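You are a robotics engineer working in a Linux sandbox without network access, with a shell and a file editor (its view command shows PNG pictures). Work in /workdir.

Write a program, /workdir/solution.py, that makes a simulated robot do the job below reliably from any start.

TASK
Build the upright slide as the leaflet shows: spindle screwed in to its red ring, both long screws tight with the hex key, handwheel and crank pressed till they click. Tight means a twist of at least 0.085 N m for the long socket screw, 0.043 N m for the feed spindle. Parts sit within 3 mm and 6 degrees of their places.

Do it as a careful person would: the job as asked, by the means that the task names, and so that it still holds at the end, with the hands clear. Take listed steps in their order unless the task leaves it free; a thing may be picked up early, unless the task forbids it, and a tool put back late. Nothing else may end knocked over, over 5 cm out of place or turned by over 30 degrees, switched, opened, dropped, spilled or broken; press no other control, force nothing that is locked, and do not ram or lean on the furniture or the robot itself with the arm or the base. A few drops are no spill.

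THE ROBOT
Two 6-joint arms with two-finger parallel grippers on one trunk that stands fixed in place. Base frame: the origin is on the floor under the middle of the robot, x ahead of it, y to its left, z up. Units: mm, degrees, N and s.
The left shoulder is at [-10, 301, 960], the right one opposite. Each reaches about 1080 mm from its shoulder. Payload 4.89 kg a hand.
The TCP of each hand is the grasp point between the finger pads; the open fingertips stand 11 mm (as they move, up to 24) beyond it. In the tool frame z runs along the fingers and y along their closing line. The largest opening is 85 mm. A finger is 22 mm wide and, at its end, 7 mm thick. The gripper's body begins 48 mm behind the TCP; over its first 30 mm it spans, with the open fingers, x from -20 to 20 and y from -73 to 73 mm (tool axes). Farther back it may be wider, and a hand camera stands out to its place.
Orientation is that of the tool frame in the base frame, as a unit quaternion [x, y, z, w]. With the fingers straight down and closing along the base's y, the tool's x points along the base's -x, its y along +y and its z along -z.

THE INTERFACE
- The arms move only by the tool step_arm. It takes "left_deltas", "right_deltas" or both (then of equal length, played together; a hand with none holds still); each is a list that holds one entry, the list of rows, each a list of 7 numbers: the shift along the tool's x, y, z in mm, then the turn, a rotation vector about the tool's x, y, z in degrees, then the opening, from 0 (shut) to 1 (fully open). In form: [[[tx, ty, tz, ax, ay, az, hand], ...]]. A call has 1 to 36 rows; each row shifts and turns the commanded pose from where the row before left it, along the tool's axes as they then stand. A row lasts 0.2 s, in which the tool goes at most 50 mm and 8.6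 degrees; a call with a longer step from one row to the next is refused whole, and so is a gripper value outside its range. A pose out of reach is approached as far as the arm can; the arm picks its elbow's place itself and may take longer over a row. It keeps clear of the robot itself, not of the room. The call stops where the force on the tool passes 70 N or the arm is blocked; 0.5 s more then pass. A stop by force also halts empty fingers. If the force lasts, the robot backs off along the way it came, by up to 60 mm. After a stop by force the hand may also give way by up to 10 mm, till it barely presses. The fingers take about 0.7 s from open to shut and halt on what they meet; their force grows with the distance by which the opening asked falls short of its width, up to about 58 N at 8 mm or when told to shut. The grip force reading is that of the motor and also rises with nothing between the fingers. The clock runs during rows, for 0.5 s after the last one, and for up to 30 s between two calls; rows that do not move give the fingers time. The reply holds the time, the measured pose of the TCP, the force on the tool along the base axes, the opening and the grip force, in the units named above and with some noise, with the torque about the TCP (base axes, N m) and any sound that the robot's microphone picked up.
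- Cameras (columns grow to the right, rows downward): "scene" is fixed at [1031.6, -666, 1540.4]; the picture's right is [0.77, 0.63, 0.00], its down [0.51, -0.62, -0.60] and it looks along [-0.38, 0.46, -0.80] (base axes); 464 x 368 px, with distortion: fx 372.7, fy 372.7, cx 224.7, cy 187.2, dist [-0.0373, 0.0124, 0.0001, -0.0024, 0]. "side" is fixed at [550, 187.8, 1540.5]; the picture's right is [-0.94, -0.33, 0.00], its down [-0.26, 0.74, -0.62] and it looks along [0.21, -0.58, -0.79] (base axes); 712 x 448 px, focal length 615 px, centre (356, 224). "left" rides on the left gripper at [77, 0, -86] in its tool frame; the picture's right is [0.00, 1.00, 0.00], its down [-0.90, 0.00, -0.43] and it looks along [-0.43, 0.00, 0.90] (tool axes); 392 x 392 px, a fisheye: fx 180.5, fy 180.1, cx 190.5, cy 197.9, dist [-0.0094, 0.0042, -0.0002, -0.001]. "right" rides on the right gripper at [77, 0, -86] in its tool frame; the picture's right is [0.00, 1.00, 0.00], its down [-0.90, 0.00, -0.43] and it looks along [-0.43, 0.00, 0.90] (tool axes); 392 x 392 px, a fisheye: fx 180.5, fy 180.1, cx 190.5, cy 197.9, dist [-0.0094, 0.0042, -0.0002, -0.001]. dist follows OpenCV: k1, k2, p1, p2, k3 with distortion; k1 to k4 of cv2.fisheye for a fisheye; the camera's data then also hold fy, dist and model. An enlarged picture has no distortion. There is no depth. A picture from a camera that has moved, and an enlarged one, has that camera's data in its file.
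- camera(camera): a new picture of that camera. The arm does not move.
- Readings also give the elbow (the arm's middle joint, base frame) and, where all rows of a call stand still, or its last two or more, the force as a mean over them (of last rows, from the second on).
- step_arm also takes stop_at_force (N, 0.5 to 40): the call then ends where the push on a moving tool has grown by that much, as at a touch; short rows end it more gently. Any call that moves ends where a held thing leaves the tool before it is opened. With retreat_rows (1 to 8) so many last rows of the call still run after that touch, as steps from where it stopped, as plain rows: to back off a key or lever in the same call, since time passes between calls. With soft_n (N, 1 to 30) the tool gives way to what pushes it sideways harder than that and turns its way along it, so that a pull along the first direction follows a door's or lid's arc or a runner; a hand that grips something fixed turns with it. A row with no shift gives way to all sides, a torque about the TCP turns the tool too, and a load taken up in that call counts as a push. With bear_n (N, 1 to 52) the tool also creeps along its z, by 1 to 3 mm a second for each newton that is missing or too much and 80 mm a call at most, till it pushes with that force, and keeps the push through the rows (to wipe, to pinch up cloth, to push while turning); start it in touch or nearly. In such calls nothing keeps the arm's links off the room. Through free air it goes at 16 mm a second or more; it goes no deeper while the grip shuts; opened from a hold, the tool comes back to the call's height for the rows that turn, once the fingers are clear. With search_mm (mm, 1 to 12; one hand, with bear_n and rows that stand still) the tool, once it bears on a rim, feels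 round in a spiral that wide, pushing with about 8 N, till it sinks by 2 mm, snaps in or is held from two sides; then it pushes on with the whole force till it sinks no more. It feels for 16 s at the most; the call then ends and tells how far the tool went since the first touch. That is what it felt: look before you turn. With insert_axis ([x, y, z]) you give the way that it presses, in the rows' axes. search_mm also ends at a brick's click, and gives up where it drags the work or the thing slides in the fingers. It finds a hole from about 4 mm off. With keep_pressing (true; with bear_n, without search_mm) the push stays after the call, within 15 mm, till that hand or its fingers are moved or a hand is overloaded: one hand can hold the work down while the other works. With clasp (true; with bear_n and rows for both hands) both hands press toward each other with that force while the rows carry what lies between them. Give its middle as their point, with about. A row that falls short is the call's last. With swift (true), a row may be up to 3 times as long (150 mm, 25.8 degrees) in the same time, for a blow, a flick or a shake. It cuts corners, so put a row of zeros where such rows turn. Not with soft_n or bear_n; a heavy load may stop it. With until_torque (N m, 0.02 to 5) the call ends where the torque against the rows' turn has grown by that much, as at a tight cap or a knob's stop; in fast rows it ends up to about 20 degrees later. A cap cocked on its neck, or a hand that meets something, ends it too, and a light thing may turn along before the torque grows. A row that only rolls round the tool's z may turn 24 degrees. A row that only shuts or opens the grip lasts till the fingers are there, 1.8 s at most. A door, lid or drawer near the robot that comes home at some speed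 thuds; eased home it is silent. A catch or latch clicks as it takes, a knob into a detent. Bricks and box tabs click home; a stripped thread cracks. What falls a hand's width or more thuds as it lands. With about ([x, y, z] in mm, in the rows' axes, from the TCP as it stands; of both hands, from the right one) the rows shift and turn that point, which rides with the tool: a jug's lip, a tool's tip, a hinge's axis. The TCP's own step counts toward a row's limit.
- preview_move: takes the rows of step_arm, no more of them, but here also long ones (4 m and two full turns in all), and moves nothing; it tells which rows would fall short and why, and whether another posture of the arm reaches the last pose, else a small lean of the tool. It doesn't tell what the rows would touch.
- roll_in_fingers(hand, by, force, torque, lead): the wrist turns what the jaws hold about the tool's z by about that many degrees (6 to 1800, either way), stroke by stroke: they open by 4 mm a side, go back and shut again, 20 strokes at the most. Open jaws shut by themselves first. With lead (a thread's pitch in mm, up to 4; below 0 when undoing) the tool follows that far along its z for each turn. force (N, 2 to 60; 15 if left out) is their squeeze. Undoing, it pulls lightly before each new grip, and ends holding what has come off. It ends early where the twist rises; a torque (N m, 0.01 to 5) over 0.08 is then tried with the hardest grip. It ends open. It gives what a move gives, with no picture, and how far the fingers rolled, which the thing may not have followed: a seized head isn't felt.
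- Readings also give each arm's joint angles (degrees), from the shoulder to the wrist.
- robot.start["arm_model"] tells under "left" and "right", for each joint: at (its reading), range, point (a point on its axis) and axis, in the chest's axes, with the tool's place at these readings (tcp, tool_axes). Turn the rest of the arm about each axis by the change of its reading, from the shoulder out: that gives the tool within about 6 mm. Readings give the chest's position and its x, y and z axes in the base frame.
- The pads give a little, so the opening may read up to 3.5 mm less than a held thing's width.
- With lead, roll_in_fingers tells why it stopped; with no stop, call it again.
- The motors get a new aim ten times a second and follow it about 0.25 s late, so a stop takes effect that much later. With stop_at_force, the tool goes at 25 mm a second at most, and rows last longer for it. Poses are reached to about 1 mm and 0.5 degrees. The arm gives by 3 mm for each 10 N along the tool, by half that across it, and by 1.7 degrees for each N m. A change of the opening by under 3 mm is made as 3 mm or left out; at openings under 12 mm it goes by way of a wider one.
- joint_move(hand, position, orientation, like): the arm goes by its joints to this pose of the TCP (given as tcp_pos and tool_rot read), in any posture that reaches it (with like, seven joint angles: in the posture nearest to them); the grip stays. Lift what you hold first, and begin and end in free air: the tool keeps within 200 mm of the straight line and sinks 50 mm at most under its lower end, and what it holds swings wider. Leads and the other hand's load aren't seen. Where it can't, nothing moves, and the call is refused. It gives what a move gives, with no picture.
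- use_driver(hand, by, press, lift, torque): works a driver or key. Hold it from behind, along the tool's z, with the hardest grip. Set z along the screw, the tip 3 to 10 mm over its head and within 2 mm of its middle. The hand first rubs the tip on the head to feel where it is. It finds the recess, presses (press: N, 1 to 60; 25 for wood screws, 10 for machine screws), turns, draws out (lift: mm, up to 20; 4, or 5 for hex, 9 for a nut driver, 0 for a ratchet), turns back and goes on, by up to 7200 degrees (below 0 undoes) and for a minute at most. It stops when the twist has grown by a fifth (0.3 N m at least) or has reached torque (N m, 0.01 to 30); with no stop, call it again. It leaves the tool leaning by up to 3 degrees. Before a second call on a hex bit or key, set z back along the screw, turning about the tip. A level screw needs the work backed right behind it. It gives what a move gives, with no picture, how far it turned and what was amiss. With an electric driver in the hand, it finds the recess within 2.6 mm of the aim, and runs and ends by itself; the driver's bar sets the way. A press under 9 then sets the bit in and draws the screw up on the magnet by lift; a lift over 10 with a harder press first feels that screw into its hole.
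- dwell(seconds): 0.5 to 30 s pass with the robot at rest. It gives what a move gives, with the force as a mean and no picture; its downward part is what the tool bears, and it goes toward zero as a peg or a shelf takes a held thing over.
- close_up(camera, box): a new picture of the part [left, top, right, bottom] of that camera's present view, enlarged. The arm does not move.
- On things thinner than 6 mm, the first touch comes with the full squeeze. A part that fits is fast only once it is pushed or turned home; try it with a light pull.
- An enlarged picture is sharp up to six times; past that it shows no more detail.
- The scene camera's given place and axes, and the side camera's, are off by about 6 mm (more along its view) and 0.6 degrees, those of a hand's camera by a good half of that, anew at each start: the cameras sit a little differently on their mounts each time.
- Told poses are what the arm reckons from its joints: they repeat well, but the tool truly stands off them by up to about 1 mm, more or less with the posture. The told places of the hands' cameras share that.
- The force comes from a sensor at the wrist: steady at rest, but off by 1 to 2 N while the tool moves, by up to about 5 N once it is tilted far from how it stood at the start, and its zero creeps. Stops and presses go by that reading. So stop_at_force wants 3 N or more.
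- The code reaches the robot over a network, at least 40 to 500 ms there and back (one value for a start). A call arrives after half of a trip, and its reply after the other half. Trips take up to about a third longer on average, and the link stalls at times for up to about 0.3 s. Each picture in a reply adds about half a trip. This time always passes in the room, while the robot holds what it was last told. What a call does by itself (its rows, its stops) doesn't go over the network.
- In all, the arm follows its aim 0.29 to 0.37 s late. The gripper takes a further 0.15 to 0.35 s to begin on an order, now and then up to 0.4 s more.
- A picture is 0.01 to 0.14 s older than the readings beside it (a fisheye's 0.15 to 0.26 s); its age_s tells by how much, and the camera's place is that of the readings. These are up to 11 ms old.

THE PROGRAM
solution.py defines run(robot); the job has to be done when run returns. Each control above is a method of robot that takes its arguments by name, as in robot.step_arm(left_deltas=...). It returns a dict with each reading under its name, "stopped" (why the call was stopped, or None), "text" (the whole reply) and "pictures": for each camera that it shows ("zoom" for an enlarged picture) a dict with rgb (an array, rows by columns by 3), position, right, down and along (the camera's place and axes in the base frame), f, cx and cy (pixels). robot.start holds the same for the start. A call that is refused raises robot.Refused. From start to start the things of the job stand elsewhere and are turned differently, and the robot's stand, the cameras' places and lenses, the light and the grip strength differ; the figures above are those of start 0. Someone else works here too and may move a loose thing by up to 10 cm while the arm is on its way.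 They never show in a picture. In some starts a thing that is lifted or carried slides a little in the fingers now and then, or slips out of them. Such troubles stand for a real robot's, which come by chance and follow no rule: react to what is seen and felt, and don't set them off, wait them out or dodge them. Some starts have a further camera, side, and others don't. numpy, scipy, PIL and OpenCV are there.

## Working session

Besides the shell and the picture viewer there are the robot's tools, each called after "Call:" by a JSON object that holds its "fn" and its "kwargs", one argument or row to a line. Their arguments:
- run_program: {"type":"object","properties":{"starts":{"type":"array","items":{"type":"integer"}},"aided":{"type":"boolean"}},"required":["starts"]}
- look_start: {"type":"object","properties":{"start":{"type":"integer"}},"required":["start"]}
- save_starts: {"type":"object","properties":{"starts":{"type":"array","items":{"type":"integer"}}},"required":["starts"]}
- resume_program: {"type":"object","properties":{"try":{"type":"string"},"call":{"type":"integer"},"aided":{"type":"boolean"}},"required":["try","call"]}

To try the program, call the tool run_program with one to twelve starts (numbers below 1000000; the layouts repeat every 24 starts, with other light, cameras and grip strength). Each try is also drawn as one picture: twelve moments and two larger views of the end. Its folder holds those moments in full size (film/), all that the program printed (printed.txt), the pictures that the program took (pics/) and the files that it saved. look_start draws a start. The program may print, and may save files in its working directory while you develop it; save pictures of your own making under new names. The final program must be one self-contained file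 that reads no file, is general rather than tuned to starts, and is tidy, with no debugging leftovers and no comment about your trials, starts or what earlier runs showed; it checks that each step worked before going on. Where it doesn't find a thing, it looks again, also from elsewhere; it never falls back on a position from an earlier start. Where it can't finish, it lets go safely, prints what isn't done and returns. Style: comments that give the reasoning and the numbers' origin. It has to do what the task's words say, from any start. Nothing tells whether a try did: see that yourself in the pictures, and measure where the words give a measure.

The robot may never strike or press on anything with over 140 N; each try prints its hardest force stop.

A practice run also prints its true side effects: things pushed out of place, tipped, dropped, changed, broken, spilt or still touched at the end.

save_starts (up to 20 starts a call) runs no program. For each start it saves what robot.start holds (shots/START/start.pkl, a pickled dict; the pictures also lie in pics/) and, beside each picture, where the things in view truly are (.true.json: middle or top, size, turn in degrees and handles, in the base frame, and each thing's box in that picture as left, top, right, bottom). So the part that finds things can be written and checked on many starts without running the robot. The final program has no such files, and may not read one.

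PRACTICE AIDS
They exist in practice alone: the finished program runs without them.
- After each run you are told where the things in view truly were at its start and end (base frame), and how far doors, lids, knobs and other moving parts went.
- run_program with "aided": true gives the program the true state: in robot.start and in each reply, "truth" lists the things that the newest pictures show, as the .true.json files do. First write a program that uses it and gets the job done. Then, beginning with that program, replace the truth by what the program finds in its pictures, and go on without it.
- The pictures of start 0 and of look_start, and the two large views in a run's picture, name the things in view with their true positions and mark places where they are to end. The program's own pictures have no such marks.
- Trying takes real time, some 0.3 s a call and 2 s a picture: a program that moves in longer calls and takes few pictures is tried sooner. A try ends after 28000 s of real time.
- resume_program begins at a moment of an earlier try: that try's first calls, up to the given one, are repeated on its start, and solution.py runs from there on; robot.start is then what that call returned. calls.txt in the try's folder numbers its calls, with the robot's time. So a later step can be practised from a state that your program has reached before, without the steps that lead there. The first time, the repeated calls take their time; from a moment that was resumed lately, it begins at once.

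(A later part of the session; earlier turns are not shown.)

View /workdir/tmp/v.png

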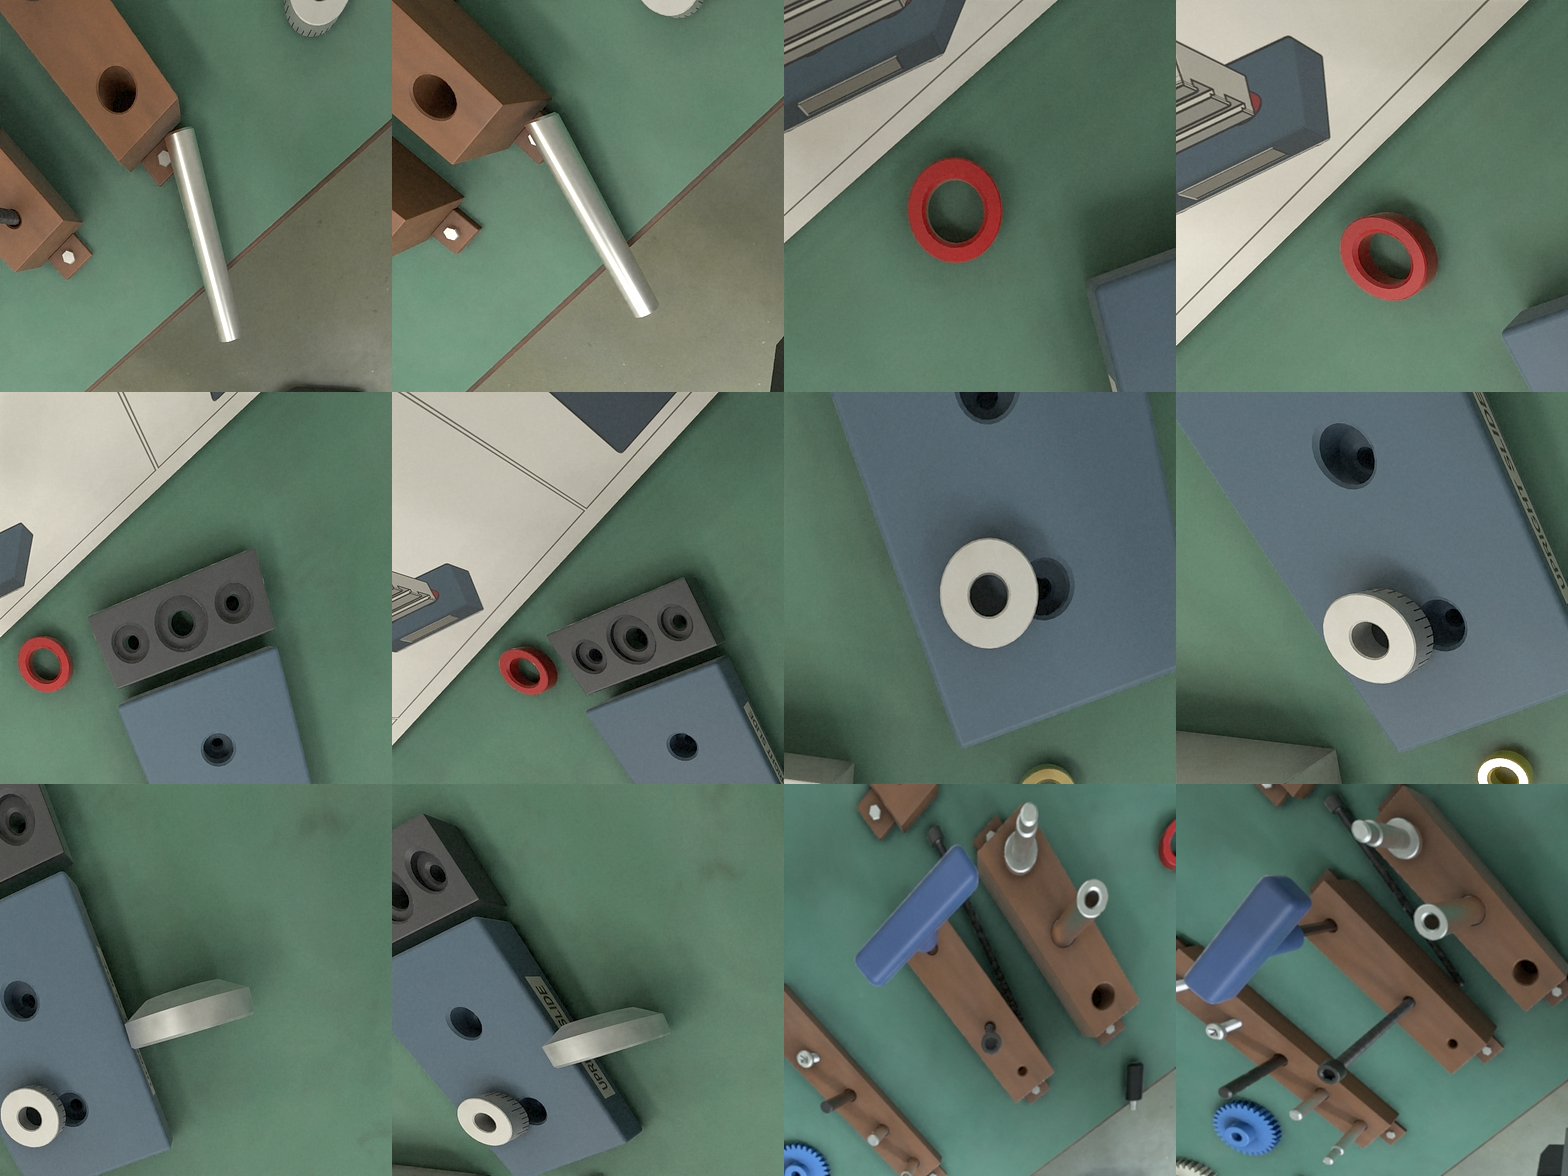

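```bash
cd /workdir && wc -l p*.py && cat build.sh && cat p1_shapes.py
```

```text
   315 p1_shapes.py
   254 p2_vision.py
   197 p3_bench.py
   475 p4_hand.py
   102 p5_grasp.py
   831 p6_job.py
    40 plan_test.py
  2214 total
#!/bin/bash
cd /workdir; cat p1_shapes.py p2_vision.py p3_bench.py p4_hand.py p5_grasp.py p6_job.py "$@" > solution.py; python3 -m py_compile solution.py
"""Builds the upright slide of the leaflet with one arm and its hand camera.

The program finds the bench by its bolted racks, calibrates the hand camera on the columns
that stand there and surveys the loose parts.  Each part is then measured from straight above,
picked up, measured again in the fingers, and lowered onto its freshly measured seat until it
is felt to rest at the right height.

Units are mm, degrees and N.  Poses are 4x4 matrices, in the base frame unless said otherwise.
"""
import contextlib
import copy
import functools
import itertools
from collections import namedtuple

import cv2
import numpy as np
from scipy import ndimage
from scipy.optimize import least_squares
from scipy.spatial.transform import Rotation


class Setback(Exception):
    """A step did not work out; it may be tried again."""


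class Unreachable(Setback):
    """The arm finds no way to a place."""


class Dropped(Setback):
    """A part has left the fingers."""

    def __init__(self, part):
        super().__init__(f"the {part.name} left the fingers")
        self.part = part


# ------------------------------------------------------------------------------------ poses

X, Y, Z = np.eye(3)


def shift(vector):
    pose = np.eye(4)
    pose[:3, 3] = vector
    return pose


def turn(axis, degrees, pivot=(0, 0, 0)):
    pose = np.eye(4)
    pose[:3, :3] = cv2.Rodrigues(np.radians(degrees) * np.asarray(axis, float))[0]
    pose[:3, 3] = pivot - pose[:3, :3] @ pivot
    return pose


def upright(position, yaw=0.0):
    return shift(position) @ turn(Z, yaw)


def tool_pose(position, yaw, lean=0.0):
    """Fingers down and closing across `yaw`; a lean tips them toward that direction."""
    return upright(position, yaw) @ turn(Y, 180 - lean)


def moved_to(pose, position):
    return shift(position - pose[:3, 3]) @ pose


def carry(pose, points):
    return np.asarray(points, float) @ pose[:3, :3].T + pose[:3, 3]


def inverse(pose):
    return np.linalg.inv(pose)


def length(vectors):
    return np.linalg.norm(vectors, axis=-1)


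def heading(vector):
    return np.degrees(np.arctan2(vector[1], vector[0]))


def wrapped(degrees):
    return (degrees + 180) % 360 - 180


def rotation_between(start, end):
    """The rotation vector from one pose to another, in the first one's axes."""
    return Rotation.from_matrix(start[:3, :3].T @ end[:3, :3]).as_rotvec(degrees=True)


# ----------------------------------------------------------------------------------- shapes

class Shape:
    """Boxes and turned bodies, for distances, and their edges, for matching with pictures."""

    def __init__(self):
        self.middles, self.halves, self.is_round = [], [], []
        self.low, self.high = np.full(3, np.inf), np.full(3, -np.inf)
        self.circles, self.lines, self.barrels = [], [], []
        self.fillets = []

    def solid(self, xs, ys, zs, is_round=False):
        low, high = np.sort(np.array([xs, ys, zs], float)).T
        self.low, self.high = np.minimum(self.low, low), np.maximum(self.high, high)
        self.middles.append((low + high) / 2)
        self.halves.append((high - low) / 2)
        self.is_round.append(is_round)
        return self

    def box(self, xs, ys, zs, chamfer=0.0):
        """A block with its edges; the chamfer runs round its top."""
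        def outline(inset, z):
            return [np.array([xs[i] + inset * (1 - 2 * i), ys[j] + inset * (1 - 2 * j), z])
                    for i, j in ((0, 0), (1, 0), (1, 1), (0, 1))]
        loops = [outline(0, zs[0]), outline(0, zs[1] - chamfer)]
        self.lines += zip(*loops)
        for loop in loops + [outline(chamfer, zs[1])] * (chamfer > 0):
            self.lines += zip(loop, loop[1:] + loop[:1])
        return self.solid(xs, ys, zs)

    def rounded(self, xs, ys, zs, radius):
        """A block with rounded edges, which show only where they are part of its outline."""
        sides = np.array([xs, ys, zs], float)
        for along in range(3):
            for signs in itertools.product((-1, 1), repeat=2):
                outward = np.insert(signs, along, 0)
                middle = sides.mean(1) + outward * (np.ptp(sides, axis=1) / 2 - radius)
                half = np.eye(3)[along] * (np.ptp(sides[along]) / 2 - radius)
                self.fillets.append((middle - half, middle + half, radius, outward))
        return self.solid(*sides + np.array([0.3, -0.3]) * radius)

    def turned(self, *profile):
        """A body of revolution about z from its (radius, height) profile, bottom to top."""
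        self.circles += [(np.array([0.0, 0.0, z]), radius, 0) for radius, z in profile]
        for (r0, z0), (r1, z1) in zip(profile, profile[1:]):
            radius = min(r0, r1)
            if z1 > z0:
                self.solid((-radius, radius), (-radius, radius), (z0, z1), is_round=True)
                self.barrels += [(radius, z0, z1)] * (r0 == r1)
        return self

    def holes(self, xs, z, bore, mouth=None):
        """Holes along the x axis; where the mouth is chamfered, the bore begins that much deeper."""
        circles = [(bore, 0)] if mouth is None else [(bore, mouth - bore), (mouth, 0)]
        self.circles += [(np.array([x, 0.0, z]), *circle) for x in xs for circle in circles]
        return self

    @property
    def is_rod(self):
        return np.argmax(self.high - self.low) == 2

    def distance(self, points):
        """The signed distance of points, given in the shape's frame, from its surface."""
        halves, is_round = np.array(self.halves), np.array(self.is_round)
        offset = abs(points[..., None, :] - np.array(self.middles))
        beyond = offset - halves
        radial = np.hypot(offset[..., 0], offset[..., 1]) - halves[:, 0]
        beyond[..., 0] = np.where(is_round, radial, beyond[..., 0])
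        beyond[..., 1] = np.where(is_round, -np.inf, beyond[..., 1])
        return (length(np.maximum(beyond, 0)) + np.minimum(beyond.max(-1), 0)).min(-1)

    def surface(self, spacing):
        """Points spread over the outside of every solid."""
        points = []
        for middle, half, is_round in zip(self.middles, self.halves, self.is_round):
            axes = [np.linspace(-1, 1, int(np.ceil(2 * h / spacing)) + 1) for h in half]
            grid = np.stack(np.meshgrid(*axes), -1).reshape(-1, 3)
            grid = grid[abs(grid).max(1) == 1]
            if is_round:
                grid[:, :2] /= np.maximum(1, length(grid[:, :2]))[:, None]
            points.append(middle + grid * half)
        return np.vstack(points)

    def edges(self, eye, spacing):
        """Points on all edges and on the outlines seen from `eye`, with their tangents."""
        lines, points, tangents = list(self.lines), [], []
        for radius, z0, z1 in self.barrels:
            if length(eye[:2]) > radius:
                for side in (-1, 1):
                    angle = np.arctan2(eye[1], eye[0]) + side * np.arccos(radius / length(eye[:2]))
                    base = radius * np.array([np.cos(angle), np.sin(angle), 0])
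                    lines.append((base + z0 * Z, base + z1 * Z))
        for start, end, radius, outward in self.fillets:
            normal = np.cross(end - start, eye - start)
            normal *= np.sign(normal @ outward) / length(normal)
            if (normal * outward >= 0).all():
                lines.append((start + radius * normal, end + radius * normal))
        for start, end in lines:
            count = max(1, int(length(end - start) / spacing))
            points.append(start + np.outer((np.arange(count) + 0.5) / count, end - start))
            tangents.append(np.tile((end - start) / length(end - start), (count, 1)))
        for middle, radius, depth in self.circles:
            middle = middle + depth * (eye - middle) * [1, 1, 0] / max(eye[2] - middle[2], 20)  # as it is seen
            # Small circles get more than their share of points: they mark where parts mate.
            count = 4 * max(8, int(np.pi * radius / spacing / 2))
            angles = np.arange(count) * 2 * np.pi / count
            outward = np.outer(np.cos(angles), X) + np.outer(np.sin(angles), Y)
            points.append(middle + radius * outward)
            tangents.append(np.cross(Z, outward))
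        return np.vstack(points), np.vstack(tangents)


class Thing:
    """A shape at a pose, and the hole that it stands in, if any."""

    def __init__(self, shape, pose, name="", hole=None):
        self.shape, self.pose, self.name, self.hole = shape, pose, name, hole

    @property
    def position(self):
        return self.pose[:3, 3]

    @property
    def middle(self):
        return carry(self.pose, (self.shape.low + self.shape.high) / 2)

    @property
    def top(self):
        """The upper end of its axis."""
        return carry(self.pose, self.shape.high * Z)

    def corners(self):
        return carry(self.pose, list(itertools.product(*zip(self.shape.low, self.shape.high))))

    def distance(self, points, within=np.inf):
        """Signed distances; those of `within` and more are not worked out."""
        local = carry(inverse(self.pose), points)
        near = ((local > self.shape.low - within) & (local < self.shape.high + within)).all(-1)
        result = np.full(near.shape, float(within))
        if near.any():
            result[near] = self.shape.distance(local[near])
        return result


def suppose(thing, question, **changes):
    """The answer to a question if the thing had another pose or shape."""
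    was = {name: getattr(thing, name) for name in changes}
    vars(thing).update(changes)
    try:
        return question()
    finally:
        vars(thing).update(was)


def in_sight(points, eye, things):
    """Which points are not hidden from the eye by any of the things."""
    rays = eye - points
    # Fine steps near the point catch its own part; later ones are finer than a finger is thick.
    steps = np.concatenate([[0.7, 1.5, 2.5, 4], np.arange(6, length(rays).min() - 30, 4)])
    samples = points[:, None] + (rays / length(rays)[:, None])[:, None] * steps[:, None]
    seen = np.ones(len(points), bool)
    low, high = samples.min((0, 1)), samples.max((0, 1))
    for thing in things:
        corners = thing.corners()
        if (corners.max(0) > low).all() and (corners.min(0) < high).all():
            seen[seen] = (thing.distance(samples[seen], within=1) > -0.1).all(1)
    return seen


def face(*rims, bore=()):
    """Circles about the origin: the rims at the end of a rod and the mouth of a hole."""
    outer = max(*rims, *bore, 0)
    shape = Shape().solid((-outer, outer), (-outer, outer), (-0.1, 0), is_round=True)
    for circles in [*zip(rims), *[bore] * bool(bore)]:
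        shape.holes([0], 0, *circles)
    return shape


# The parts, as measured in enlarged pictures.  Each stands on its origin as it does in the
# finished slide, with x along the line of the columns and the table's slots toward -y.
COLUMN_OFFSET = 24.0
CRANK_OFFSET = 19.0
BOTH_COLUMNS = (-COLUMN_OFFSET, COLUMN_OFFSET)
SHAPES = {
    "foot": Shape().box((-58, 58), (-38, 38), (0, 22), 0.9).holes(BOTH_COLUMNS, 22, 7.1, 8.15),
    "column": Shape().turned((6.5, 0), (7, 0.5), (7, 99.5), (6.5, 100)).holes([0], 100, 3.2, 4.1),
    "buffer ring": Shape().turned((12, 0), (12, 7.8)).holes([0], 8, 7.2, 8.4),
    "table": Shape().box((-38, 38), (-21, 13), (0, 35.8)).holes(BOTH_COLUMNS, 36, 7.15)
                    .turned((9, 36), (9, 41.5), (8.5, 42)).holes([0], 42, 4.35, 5.7),
    "spindle": Shape().turned((4.2, 0), (5, 0.8), (5, 37.5), (9, 37.5), (9, 43.3), (5, 43.5),
                              (5, 75.3), (4, 75.5), (4, 84.1), (3.05, 85)),
    "thrust ring": Shape().turned((10, 0), (10, 6.6), (9.6, 7)).holes([0], 7, 5.1, 6.25),
    "head plate": Shape().box((-38, 38), (-16, 16), (0, 16), 0.8).holes([0], 16, 5.1, 5.9)
                         .holes(BOTH_COLUMNS, 16, 3.3, 4),
    "screw": Shape().turned((2.4, 0), (3, 0.6), (3, 118), (5, 118), (5, 123.5), (4.5, 124))
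                    .holes([0], 124, 2.8),
    "key": Shape().turned((2.7, 0), (2.7, 70), (7.7, 70), (7.7, 91))
                  .rounded((-34, 34), (-8, 8), (90, 106), 4),
    "collar": Shape().turned((13, 0), (13, 11.8)).holes([0], 12, 5.1, 5.7),
    "handwheel": Shape().turned((12, 0), (27, 6), (27, 15), (26, 16)).holes([0], 16, 4.05, 4.55)
                        .holes([CRANK_OFFSET], 16, 3.15),
    "crank": Shape().turned((2.4, 0), (3, 0.6), (3, 8), (6.4, 8), (6.4, 34.2), (4.7, 36)),
}
# Faces to aim by.
FOOT_HOLE, PLATE_HOLE, CRANK_HOLE = face(bore=(7.1, 8.15)), face(bore=(3.3, 4)), face(3.15)
COLUMN_TOP, NUT_MOUTH = face(6.5, 7, bore=(3.2, 4.1)), face(8.5, 9, bore=(4.35, 5.7))
SCREW_HEAD, COLLAR_TOP = face(2.8, 4.5, 5), face(13, bore=(5.1, 5.7))
SPINDLE_TOP = face(3.05, 4).holes([0], -9.6, 5)
ROUND_PARTS = ("column", "buffer ring", "spindle", "thrust ring", "screw", "collar", "handwheel", "crank")
# The ways in which a part that need not stay upright can lie, as a tilt and a roll about its own
# axis.  All but the first come only of a fall.
LYING = {"table": [(0, 0), (90, 90), (90, -90)], "head plate": [(0, 0), (90, 90)], "key": [(90, 90)],
         "column": [(90, 0)], "spindle": [(90, 0)], "screw": [(89, 0)], "crank": [(90, 0)]}


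def rests(kind):
    """The poses in which a part can lie on z = 0, about the origin."""
    shape = SHAPES[kind]
    poses = [turn(Y, tilt) @ turn(Z, roll) for tilt, roll in LYING.get(kind, [(0, 0)])]
    return [shift([*-Thing(shape, pose).middle[:2], -carry(pose, shape.surface(2))[:, 2].min()]) @ pose
            for pose in poses]
```

```bash
cd /workdir && cat p2_vision.py
```

```text
# ----------------------------------------------------------------------------------- vision

def camera_pose(data):
    pose = np.eye(4)
    pose[:3] = np.array([data["right"], data["down"], data["along"], data["position"]], float).T
    return pose


def project(lens, pose, points):
    """Pixels of points, for a camera with these lens data at this pose."""
    local = carry(inverse(pose), points)
    off_axis = length(local[..., :2]) + 1e-9
    if lens.get("model") == "fisheye":
        radius = np.arctan2(off_axis, local[..., 2])
    else:
        radius = np.minimum(off_axis / np.maximum(local[..., 2], 1e-6), 20)
    k1, k2 = lens.get("dist", (0, 0))[:2]
    scale = radius * (1 + k1 * radius ** 2 + k2 * radius ** 4) / off_axis
    focal = np.array([lens["f"], lens.get("fy", lens["f"])])
    return local[..., :2] * scale[..., None] * focal + [lens["cx"], lens["cy"]]


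def sample(image, pixels):
    """The image at an array of pixels; zero outside it."""
    flat = pixels.reshape(-1, 2).astype(np.float32)
    rows = np.resize(flat, (-(-len(flat) // 1024), 1024, 2))  # OpenCV limits a map's sides
    values = cv2.remap(image, rows, None, cv2.INTER_LINEAR)
    return values.reshape(-1, *image.shape[2:])[:len(flat)].reshape(pixels.shape[:-1] + image.shape[2:])


def smooth(image, sigma):
    return cv2.GaussianBlur(image, (0, 0), sigma)


def edge_map(tone, blur):
    """Edge direction as a doubled angle, about 1 long on any clear edge, light or dark.

    Doubling makes an edge count the same whichever side is brighter, as shiny parts need.
    """
    soft = smooth(tone, blur)
    dx, dy = (cv2.Sobel(soft, cv2.CV_32F, *order, scale=1 / 8) for order in ((1, 0), (0, 1)))
    energy = (dx * dx + dy * dy).sum(-1)
    grain = 3 * np.median(energy) + (0.012 / blur) ** 2
    doubled = np.dstack([(dx * dx - dy * dy).sum(-1), 2 * (dx * dy).sum(-1)])
    return doubled / (0.5 * energy + smooth(energy, 1.5 * blur) + grain)[..., None]


class Picture:
    """A picture with its camera's pose and the things that may block the view."""

    def __init__(self, data, pose=None, tool=None, blockers=()):
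        self.lens, self.tool, self.blockers = data, tool, list(blockers)
        self.pose = camera_pose(data) if pose is None else pose
        # On a log scale, black parts show their edges as well as bright ones do.
        self.tone = np.log(np.asarray(data["rgb"], np.float32) + 8)
        self.edge_maps = {}

    @property
    def eye(self):
        return self.pose[:3, 3]

    def project(self, points):
        return project(self.lens, self.pose, points)

    def behind(self, things):
        """The same picture with more things that may block the view."""
        picture = copy.copy(self)
        picture.blockers = self.blockers + list(things)
        return picture

    def ray(self, pixels):
        """The directions of pixels of an enlarged picture."""
        across = (pixels - [self.lens["cx"], self.lens["cy"]]) / self.lens["f"]
        return across @ self.pose[:3, :2].T + self.pose[:3, 2]

    def holds(self, pixels, margin=3):
        return ((pixels > margin) & (pixels < np.array(self.tone.shape[1::-1]) - 1 - margin)).all(-1)

    def colours(self):
        """Log ratios green/red and green/blue and log brightness, all relative to the green mat.

        Set against the mat, they depend neither on the light nor on the camera's colour cast.
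        """
        colours = smooth(self.tone, 0.8) @ np.float32([[-1, 0, 0], [1, 1, 1], [0, -1, 0]])
        mat = (colours[..., 0] > 0.27) & (colours[..., 1] > 0.04)
        return colours - (np.median(colours[mat], 0) if mat.any() else np.float32([0.4, 0.2, 4.3]))

    def unblocked(self):
        """1 where an enlarged picture shows the room and 0 where it shows the hand and its load."""
        size = np.array(self.tone.shape[1::-1])
        pixels = (np.stack(np.meshgrid(range(50), range(50)), -1) + 0.5) * size / 50
        points = self.eye + self.ray(pixels)[..., None, :] * np.arange(40, 240, 6)[:, None]
        hidden = np.zeros((50, 50), bool)
        for thing in self.blockers:
            hidden |= (thing.distance(points, within=4) < 3).any(-1)
        return cv2.resize(np.float32(~hidden), size)

    def likeness(self, colour, points):
        """How nearly each point shows this colour, from 0 to 1; 0 where it can't be seen."""
        mean, spread = np.float32(colour)
        image = np.exp(-(((self.colours - mean) / spread) ** 2).sum(-1) / 2)
        return sample(np.minimum(1.5 * image, 1) * self.unblocked, self.project(points))

    def edge_strength(self, pixels, normals, blur):
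        """How well the picture shows an edge with this normal at each pixel, up to about 1."""
        if blur not in self.edge_maps:
            self.edge_maps[blur] = edge_map(self.tone, blur)
        nx, ny = normals[..., 0], normals[..., 1]
        doubled = sample(self.edge_maps[blur], pixels)
        return doubled[..., 0] * (nx * nx - ny * ny) + doubled[..., 1] * 2 * nx * ny


# One way in which a thing may be off: a shift along the axis or, with a pivot, a turn about it.
Play = namedtuple("Play", "axis span pivot", defaults=[None])
Match = namedtuple("Match", "pose quality amounts")


def displaced(pose, plays, amounts):
    for play, amount in zip(plays, amounts):
        step = shift(play.axis * amount) if play.pivot is None else turn(play.axis, amount, play.pivot)
        pose = step @ pose
    return pose


def flat_play(middle, reach, yaw=0.0):
    """The plays of a thing that rests on a level face; turns come first, so the pivot holds."""
    return [Play(Z, yaw, np.array(middle))] * (yaw > 0) + [Play(X, reach), Play(Y, reach)]


class Outline:
    """The edges of a thing that a picture should show, and how they move with its plays."""

    def __init__(self, picture, itself, plays, amounts):
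        self.picture, self.start, self.plays = picture, itself.pose, plays
        shape, here = itself.shape, displaced(itself.pose, plays, amounts)
        spacing = length(shape.high - shape.low) / 90
        points, tangents = shape.edges(carry(inverse(here), picture.eye), spacing)
        world = carry(here, points)
        rays = world - picture.eye
        end_on = length(np.cross(tangents @ here[:3, :3].T, rays)) < 0.2 * length(rays)
        keep = picture.holds(picture.project(world)) & ~end_on
        if keep.any():
            others = [thing for thing in picture.blockers if thing is not itself]
            keep[keep] = in_sight(world[keep], picture.eye, [Thing(shape, here), *others])
        self.points, self.tangents = points[keep], tangents[keep]

    def at(self, amounts):
        """Pixels, their normals, and the pixels' motion per unit of each play."""
        def pixels(points, change=0):
            return self.picture.project(carry(displaced(self.start, self.plays, amounts + change), points))
        base = pixels(self.points)
        along = pixels(self.points + 0.1 * self.tangents) - base
        normals = along[:, ::-1] * [1, -1] / (length(along)[:, None] + 1e-9)
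        motion = [(pixels(self.points, 0.1 * unit) - base) / 0.1 for unit in np.eye(len(amounts))]
        return base, normals, np.stack(motion, -1)


def match(picture, thing, plays):
    """Moves a thing within its plays until its edges lie on the picture's.

    A grid search on blurred edges proposes places, least squares refines each, and the one with
    the greatest share of its edges in the picture wins: that share is the quality.
    """
    spans, nothing = np.array([play.span for play in plays], float), np.zeros(len(plays))
    outline = Outline(picture, thing, plays, nothing)
    if len(outline.points) < 20:
        return Match(thing.pose, 0.0, nothing)
    pixels, normals, motion = outline.at(nothing)
    reach = spans * np.sqrt((motion ** 2).sum(1).mean(0))
    for blur in (1.5, 2.2, 3.3, 5, 7.5):
        counts = 2 * np.round(reach / (1.3 * blur)).astype(int) + 1
        if counts.prod() < 12000:
            break
    axes = [np.linspace(-span, span, n) if n > 1 else [0.0] for span, n in zip(spans, counts)]
    grid = np.stack(np.meshgrid(*axes, indexing="ij"), -1)
    few = np.random.default_rng(0).permutation(len(pixels))[:160]
    trial = pixels[few] + np.tensordot(grid, motion[few], ([-1], [-1]))
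    score = picture.edge_strength(trial, normals[few], blur).mean(-1)
    peaks = score == ndimage.maximum_filter(score, 3)
    results = []
    for amounts in grid[peaks][np.argsort(-score[peaks])[:4]]:
        outline = Outline(picture, thing, plays, amounts)
        if len(outline.points) >= 20:
            results.append(refine(outline, amounts, spans, blur))
    return max(results, key=lambda result: result.quality, default=Match(thing.pose, 0.0, nothing))


def refine(outline, amounts, spans, first_blur):
    """Pulls each edge point toward the nearest strong edge across it, at ever finer blur."""
    picture = outline.picture
    for blur in [blur for blur in (7.5, 5, 3.3, 2.2, 1.5, 1, 1) if blur <= first_blur]:
        offsets = np.linspace(-2.5, 2.5, 21) * blur
        for _ in range(2):
            pixels, normals, motion = outline.at(amounts)
            across = pixels[:, None] + normals[:, None] * offsets[:, None]
            strength = picture.edge_strength(across, normals[:, None], blur)
            best = (strength * np.exp(-(offsets / blur) ** 2 / 18)).argmax(1)
            miss, height = offsets[best], np.clip(strength.max(1), 0, 1)
            slope, change = np.einsum("ni,nik->nk", normals, motion), np.zeros(len(amounts))
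            for _ in range(4):
                weight = height ** 2 / (1 + ((miss - slope @ change) / (0.7 * blur)) ** 2)
                # Errors of the model are shared by its points, so they count as 20 measurements.
                weight *= 20 / len(weight) / blur ** 2
                prior = np.diag((2 / spans) ** 2)
                change = np.linalg.solve(slope.T * weight @ slope + prior,
                                         slope.T * weight @ miss - prior @ amounts)
            amounts = amounts + change
    pixels, normals, _ = outline.at(amounts)
    near = pixels[:, None] + normals[:, None] * np.array([-0.8, 0, 0.8])[:, None]
    quality = np.clip(picture.edge_strength(near, normals[:, None], 1).max(1) / 0.5, 0, 1).mean()
    return Match(displaced(outline.start, outline.plays, amounts), float(quality), amounts)


def edge_fit(picture, thing):
    """The mean strength of the picture's edges along a thing's, as it stands."""
    outline = Outline(picture, thing, [Play(X, 1)], np.zeros(1))
    if len(outline.points) == 0:
        return 0.0
    pixels, normals, _ = outline.at(np.zeros(1))
    return picture.edge_strength(pixels, normals, 1.5).mean()


def footprints(evidence, grid, shape, rest, yaws, count):
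    """The poses at which a shape's footprint is best filled with evidence and set off from its
    surroundings, each with a score of up to 1.

    `evidence` runs from -1 to 1 over a regular `grid` of points, whose columns follow the base's
    x and whose rows its y.  `rest` sets the shape down on z = 0, about the origin.
    """
    cell = grid[0, 1, 0] - grid[0, 0, 0]
    thing = Thing(shape, rest)
    half = int(length(thing.corners()[:, :2]).max() / cell) + 4
    steps = np.arange(-half, half + 1) * cell
    heights = np.linspace(0, thing.corners()[:, 2].max(), 7)
    gap = thing.distance(np.stack(np.meshgrid(steps, steps, heights), -1), 4 * cell).min(-1)
    inside, around = gap < 0, (gap > cell / 2) & (gap < 3.5 * cell)
    template = np.float32(inside / inside.sum() - around / around.sum()) / 2
    scores = []
    for yaw in yaws:
        turned = cv2.warpAffine(template, cv2.getRotationMatrix2D((half, half), -yaw, 1), template.shape)
        scores.append(cv2.filter2D(np.float32(evidence), -1, turned, borderType=cv2.BORDER_CONSTANT))
    best, which = np.max(scores, 0), np.argmax(scores, 0)
    peaks = np.argwhere(best == ndimage.maximum_filter(best, half))
    peaks = sorted(map(tuple, peaks), key=lambda peak: -best[peak])[:count]
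    return [(best[peak], upright(grid[peak], yaws[which[peak]]) @ rest) for peak in peaks]


def level_grid(middle, reach, cell):
    steps = np.arange(-reach, reach, cell)
    return np.stack(np.meshgrid(steps, steps, [0.0]), -1)[:, :, 0] + middle
```

```bash
cd /workdir && cat p3_bench.py p5_grasp.py
```

```text
# ------------------------------------------------------------------------------------ bench

# Colours as Picture.colours gives them: the mean and the spread seen across pictures.
MAT = ((0, 0, 0), (0.1, 0.1, 0.8))
WOOD = ((-0.8, 0.14, -0.4), (0.25, 0.15, 0.5))
WHITE = ((-0.38, -0.14, 0.7), (0.12, 0.1, 0.5))
BLACK = ((-0.39, -0.13, -1.0), (0.14, 0.12, 0.5))
STEEL = ((-0.33, -0.12, 0.3), (0.15, 0.12, 0.9))
COLOURS = {
    "foot": ((-0.13, -0.34, -0.1), (0.1, 0.1, 0.5)),
    "buffer ring": ((-1.7, -0.2, -1.0), (0.5, 0.2, 0.6)),
    "thrust ring": ((-0.52, 0.39, 0.25), (0.15, 0.18, 0.6)),
    "head plate": ((-0.36, -0.2, -0.5), (0.12, 0.1, 0.35)),
    "key": ((-0.14, -0.55, -0.3), (0.15, 0.2, 0.6)),
    "table": WHITE, "collar": WHITE, "handwheel": WHITE,
    "crank": BLACK, "screw": BLACK, "column": STEEL, "spindle": STEEL,
}

# The bench's frame lies on the mat under the first column, with x along the racks, away from
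# the robot.  The racks are bolted down, so once they are found, so are the bench's edges and
# all else that is fixed to it.  The sizes were measured in the hand camera's pictures.
NOMINAL_BENCH_HEIGHT = 740.0
RACKS = (Shape().box((-18, 108), (-17, 17), (0, 36)).box((-18, 108), (51, 85), (0, 36))
         .holes([0, 45], 104, 3.2, 4.1).holes([0, 45], 104, 6.5).holes([0, 45], 103.5, 7))  # and both columns
WOODWORK = (Shape().solid((-18, 108), (-17, 17), (0, 36)).solid((-18, 108), (51, 85), (0, 36))
            .solid((-22, 152), (163, 197), (0, 22)).solid((197, 231), (213, 247), (0, 32))
            .solid((153, 187), (10, 40), (0, 12)))
RACK_HOLES = {"column": [(0, 0), (45, 0)], "spindle": [(90, 0)], "screw": [(-3, 68), (33, 68)], "key": [(91, 68)]}
RACK_MOUTHS = {"column": face(7.6), "spindle": face(5.6), "screw": face(3.6), "key": face(3.5)}
RACK_FLOOR, RACK_DEPTH = 4.0, 32.0  # the holes end this far above the mat and are this deep
LOOSE_PARTS = ("foot", "table", "handwheel", "head plate", "collar", "crank", "thrust ring",
               "buffer ring", "buffer ring")
MAT_LOW, MAT_HIGH = np.array([-85, -590]), np.array([280, 160])  # the part of it that is free
LEAFLET_LEAN, LEAFLET_WIDTH = 27, 450
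FIXTURES = (
    (Shape().solid((-85, 600), (-590, 690), (-40, 0)), np.eye(4)),  # bench top
    (WOODWORK, np.eye(4)),
    (Shape().solid((-30, 120), (-10, 10), (0, 6)).solid((-30, 120), (58, 78), (0, 6))
     .solid((-34, 164), (170, 190), (0, 6)).solid((160, 180), (-3, 53), (0, 6))
     .solid((204, 224), (200, 260), (0, 6)), np.eye(4)),  # bolted tabs
    (Shape().solid((-15, 145), (172, 188), (0, 75)).solid((198, 230), (214, 246), (0, 150))
     .solid((-85, 280), (245, 690), (0, 60)), np.eye(4)),  # the other kit and its screwdriver
    (Shape().solid((0, 200), (165, 690), (0, 340)), shift(280 * X) @ turn(Y, LEAFLET_LEAN)),  # its leaflet
    (Shape().solid((-600, 600), (-700, -585), (-700, 900)), np.eye(4)),  # wall
    (Shape().solid((-1100, -186), (-700, -480), (-700, 900)), np.eye(4)),  # door frame
)


# The pose of a part that stands in it, how deep it is, and the face to aim by.
Hole = namedtuple("Hole", "pose depth mouth")


def leaflet(frame, ends):
    """A leaflet that leans back from its lower edge, which runs along the frame's y."""
    return Thing(Shape().solid((-5, 200), ends, (0, 340)), frame @ turn(Y, LEAFLET_LEAN))


def rack_guesses(pictures):
    """Frames at which wood on green, summed over the pictures, is laid out like the racks."""
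    grid = level_grid([700, 0, NOMINAL_BENCH_HEIGHT + 25], 900, 5)
    evidence = np.mean([picture.likeness(WOOD, grid) - picture.likeness(MAT, grid)
                        for picture in pictures], 0)
    rest = shift([-100, -110, 0])
    found = footprints(evidence, grid, WOODWORK, rest, range(-90, 91, 3), 3)
    return [(score, shift(-25 * Z) @ pose) for score, pose in found]


class Bench:
    """What is known to stand on the bench."""

    def __init__(self):
        self.frame = None
        self.fixtures, self.parts, self.holes = [], [], {}
        self.unsurveyed = True

    def set_frame(self, frame):
        self.frame = frame
        self.fixtures = [Thing(shape, frame @ pose) for shape, pose in FIXTURES]
        self.fixtures.append(leaflet(frame @ shift(235 * X), (-480, 170)))  # as near as it may be, until seen
        # The key's handle lies across its rack.
        self.holes = {kind: [Hole(frame @ upright([x, y, RACK_FLOOR], 90), RACK_DEPTH, RACK_MOUTHS[kind])
                             for x, y in spots] for kind, spots in RACK_HOLES.items()}
        self.parts = [Thing(SHAPES[kind], hole.pose, kind, hole)
                      for kind, holes in self.holes.items() for hole in holes]

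    def find_leaflet(self, pictures):
        """The slide's leaflet stands loose; its lower edge is a long line between mat and white."""
        def beside(frames, side):
            return np.array([carry(frame, np.outer(along, Y) + side * X) for frame in frames])

        along = np.arange(-320, 321, 10)
        frames = [self.frame @ upright([x, -150, 0], slant) for x in range(200, 380, 3) for slant in range(-20, 21)]
        before, behind = beside(frames, -5), beside(frames, 5)
        edges = np.max([picture.likeness(MAT, before) * picture.likeness(WHITE, behind) for picture in pictures], 0)
        best = edges.sum(1).argmax()
        seen = along[edges[best] > 0.5]
        if len(seen) >= 10:
            # It ends only where the mat is seen to go on past that line.
            beyond = beside([frames[best]], 20)[0]
            bare = along[np.max([picture.likeness(MAT, beyond) for picture in pictures], 0) > 0.5]
            first, last = np.percentile(seen, (15, 85))
            low, high = max([along[0], *bare[bare < first]]), min([along[-1], *bare[bare > last]])
            first, last = seen[(seen >= low) & (seen <= high)][[0, -1]]
            ends = max(low, last - LEAFLET_WIDTH), min(high, first + LEAFLET_WIDTH)
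            self.fixtures[-1] = leaflet(frames[best], ends)

    @property
    def height(self):
        return self.frame[2, 3]

    @property
    def middle(self):
        return carry(self.frame, [*(MAT_LOW + MAT_HIGH) / 2, 0])

    @property
    def things(self):
        """Until every loose part has been seen, the tallest of them might lie anywhere."""
        anywhere = Shape().solid(*zip(MAT_LOW, MAT_HIGH), (0, SHAPES["table"].high[2]))
        return self.known + [Thing(anywhere, self.frame)] * self.unsurveyed

    @property
    def known(self):
        return self.fixtures + self.parts

    def free_holes(self, kind):
        return [hole for hole in self.holes[kind] if all(part.hole is not hole for part in self.parts)]

    def gap(self, thing, pose, enough=40.0):
        """The least distance that a thing at this pose has from the mat's edges and other things."""
        points = carry(pose, thing.shape.surface(12))
        local = carry(inverse(self.frame), points)[:, :2]
        others = [other for other in self.known[1:] if other is not thing]
        return min((local - MAT_LOW).min(), *[other.distance(points, enough).min() for other in others])

    def room(self, spots, ignore=()):
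        """How far points on the mat are from its near edges and from all known things, up to 120."""
        points = np.stack([spots * [1, 1, 0] + (self.height + z) * Z for z in (3, 10)])
        gaps = [other.distance(points, 120).min(0) for other in self.known[1:] if other not in ignore]
        return np.min([*gaps, (carry(inverse(self.frame), spots)[..., :2] - MAT_LOW).min(-1)], 0)

    def recognise(self, pictures, kind, ways, instead_of=()):
        """The likeliest pose in any picture of a part that lies in one of these ways, or None.

        Its colour and footprint propose places, and its edges decide between them.
        """
        shape, proposals = SHAPES[kind], []
        others = [other for other in self.known if other not in instead_of]
        for picture, rest in itertools.product(pictures, ways):
            top = Thing(shape, rest).corners()[:, 2].max()
            ray = picture.ray(np.array(picture.tone.shape[1::-1]) / 2)
            grid = level_grid(picture.eye + ray * (self.height + 0.8 * top - picture.eye[2]) / ray[2], 230, 2)
            evidence = 2 * picture.likeness(COLOURS[kind], grid) - 1
            yaws = [0] if kind in ROUND_PARTS and rest[2, 2] > 0.99 else range(0, 360, 10)
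            for score, pose in footprints(evidence, grid, shape, rest, yaws, 4):
                thing = Thing(shape, shift(-0.8 * top * Z) @ pose, kind)
                if (score > 0.2 and self.room(thing.middle, instead_of) > 3
                        and in_sight(thing.middle[None], picture.eye, others).all()):
                    proposals.append((score, picture, thing))
        best, best_score = None, 0.15
        for score, picture, thing in sorted(proposals, key=lambda proposal: -proposal[0])[:5]:
            found = match_lying(picture.behind(others), thing, 9, 12)
            if found.quality > 0.6 and score * found.quality > best_score:
                best, best_score = found.pose, score * found.quality
        return best


def match_lying(picture, part, reach, yaw):
    """Matches a part that lies on the mat, both ways round if its ends differ."""
    is_upright = part.pose[2, 2] > 0.99
    if is_upright and part.name in ROUND_PARTS:
        return match(picture, part, flat_play(part.middle, reach))
    twins = [Thing(part.shape, turn(Z, 180, part.middle) @ part.pose)] * (part.name == "table" or not is_upright)
    return max((match(picture, thing, flat_play(part.middle, reach, yaw)) for thing in (part, *twins)),
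               key=lambda found: found.quality)


def match_held(picture, part, spot, may_have_turned):
    """Matches a part that the pads hold at a spot: as it was grasped, slid down, or anyhow.

    The pads leave it a shift along them and a turn about the closing line.  From the camera, a
    slide down looks much like a shift across, so the plainest account that fits is taken.
    """
    (x, y, z), spot = picture.tool[:3, :3].T, carry(part.pose, spot)
    slight = [Play(x, 1.5, spot), Play(y, 1)] * may_have_turned
    if may_have_turned and (part.name not in ROUND_PARTS or part.pose[:3, 2] @ z > -0.9):
        slight.insert(0, Play(z, 1.5, spot))
    lean = [Play(y, 4, spot), Play(x, 1.2)] * may_have_turned
    accounts = [(0, lean + [Play(z, 0.6)]), (0.03, lean + [Play(-Z, 20)])]
    accounts += [(0.1, [Play(y, 15, spot), Play(x, 8), Play(z, 15)])] * may_have_turned
    results = []
    for doubt, plays in accounts:
        found = match(picture, part, slight + plays)
        strain = ((found.amounts / [play.span for play in slight + plays]) ** 2).sum()
        results.append((found.quality - doubt - 0.02 * strain, found))
    return max(results, key=lambda result: result[0])[1]


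# ----------------------------------------------------------------------------------- grasps

# The spot of a part that the pads hold, how far below it the fingertips reach, and the ways to
# close on it as (direction, width); no direction means any diameter.  Only the first way is
# used for fitting.  The spots are high enough for the fingers to clear what is already built.
Grip = namedtuple("Grip", "spot bite ways")
GRIPS = {
    "foot": Grip((0, 0, 11), 9, [(Y, 76)]),
    "column": Grip((0, 0, 90), 9, [(None, 14)]),
    "buffer ring": Grip((0, 0, 4), 4, [(None, 24)]),
    "table": Grip((0, -4, 28), 8, [(Y, 34), (X, 76)]),
    "spindle": Grip((0, 0, 69), 7, [(None, 10)]),
    "thrust ring": Grip((0, 0, 4), 4, [(None, 20)]),
    "head plate": Grip((0, 0, 8), 6, [(Y, 32), (X, 76)]),
    "screw": Grip((0, 0, 121), 7, [(None, 10)]),
    "key": Grip((0, 0, 98), 22, [(X, 68), (Y, 16)]),  # lengthwise, the handle hides no shaft
    "collar": Grip((0, 0, 6), 4, [(None, 26)]),
    "handwheel": Grip((0, 0, 10), 7, [(None, 54)]),
    "crank": Grip((0, 0, 28), 7, [(None, 13), (Z, 36)]),
}
PAD_HALF_WIDTH = 11
HOVER = 25  # the last stretch down to a part is guarded
LEAST_GAP = 2.0  # places are known to about 1 mm
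# How much wider than the part the fingers open, and how far aside they stand, as room gets tight.
SQUEEZES = ((14, 0), (7, 0), (7, 1), (7, -1), (7, 2.5), (7, -2.5), (7, 4), (7, -4))
RELEASE_GAP = 4  # on each side, on letting go
Grasp = namedtuple("Grasp", "pose width opening hold")
EVERY_SPIN = range(0, 360, 15)


def grasp_pose(part, width, yaw, lean, floor):
    """The tool's pose for a grasp whose fingertips stay above `floor`."""
    grip, tip = GRIPS[part.name], tip_reach(width)
    spot, axes = carry(part.pose, grip.spot), tool_pose((0, 0, 0), yaw, lean)[:3, :3]
    closing = axes[:, 1] if part.pose[2, 2] < 0.9 else 0 * Y
    spot += closing * (closing @ (part.middle - spot))
    slope = axes[2, 0]
    # Leaning pads reach down only with one corner, so that is the one to put beside the spot.
    position = spot - axes @ [-np.clip(14 * slope, -7, 7), 0, tip - 3]
    corner = axes @ [-PAD_HALF_WIDTH * np.sign(slope), 0, tip]
    position[2] = max(floor, spot[2] - grip.bite) - corner[2]
    # What leans in its rack is taken at that lean, so that it comes to lie along the fingers.
    askew = np.cross(Z, part.pose[:3, 2]) * (part.pose[2, 2] > 0.9)
    return turn(askew, np.degrees(1), spot) @ tool_pose(position, yaw, lean)


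def closing_yaws(part, direction, first):
    """The hand's yaws at which level pads lie flat on the part; `first` is one for a round part."""
    axis = part.pose[:3, 2]
    if direction is None:
        return first + np.arange(0, 360, 10) if abs(axis[2]) > 0.9 else (heading(axis), heading(-axis))
    normal = part.pose[:3, :3] @ direction
    return (heading(normal) + 90, heading(normal) - 90) if abs(normal[2]) < 0.2 else ()


def grasps(hand, part, leans, ways, margin=ARM_MARGIN):
    """The grasps that the arm reaches and that have room, roomiest first for each lean in turn."""
    bench = hand.bench
    obstacles, with_bench = hand.obstacles(ignore=[part, bench.fixtures[0]]), hand.obstacles(ignore=[part])

    def with_room(centred, width):
        for slack, aside in SQUEEZES:
            pose, opening = centred @ shift(aside * X), min(width + slack, FULL_OPENING)
            pose[2, 3] = centred[2, 3]
            gap = min(hand.clearance(shift(z * Z) @ pose, obstacles, opening, None, 10, margin) for z in (0, HOVER))
            if gap >= LEAST_GAP and hand.clearance(pose, with_bench, opening, None, 1, margin) > 0:
                cost = (length(rotation_between(hand.pose, pose)) / 90 - gap - slack / 3 + abs(aside)
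                        + 2 * (not sees_from_above(hand, pose, part.middle)))
                return [(cost, Grasp(pose, width, opening, inverse(pose) @ part.pose))]
            if gap < -2 and (slack, aside) == SQUEEZES[1]:
                break
        return []

    for lean, floor in itertools.product(leans, (1.2, 4)):
        # Yaws count from the racks, so that the fingers fit in between them.
        options = [option for direction, width in ways
                   for yaw in closing_yaws(part, direction, heading(bench.frame[:3, 0]))
                   for option in with_room(grasp_pose(part, width, yaw, lean, bench.height + floor), width)]
        yield from (grasp for _, grasp in sorted(options, key=lambda option: option[0]))


def sees_from_above(hand, pose, point):
    """Whether the arm can hold its camera straight over a point with the hand turned like this."""
    return hand.posture(moved_to(pose, point + 160 * Z - pose[:3, :3] @ hand.mount[:3, 3])) is not None


def best_placing(hand, part, hold, width, places, lift):
    """Of these poses for a held part, the one that leaves the hand the most room; None if none does."""
    obstacles, best, best_cost = hand.obstacles(ignore=[part]), None, np.inf
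    for place in places:
        pose = place @ inverse(hold)
        posture = hand.posture(pose)
        if posture and pose[2, 2] < -0.17 and hand.posture(shift(lift * Z) @ pose):
            # The fingertips may come as close to the bench as they were in picking the part up.
            gap = hand.clearance(shift(Z) @ pose, obstacles, min(width + 2 * RELEASE_GAP, FULL_OPENING), enough=8)
            cost = (abs(posture[0]) / 90 - gap + 100 * length(place[2, :2]) * (place[2, 2] > 0.9)
                    + 2 * (not sees_from_above(hand, pose, place[:3, 3] + 20 * Z)))
            if gap >= 1.2 and cost < best_cost:
                best, best_cost = place, cost
    return best
```

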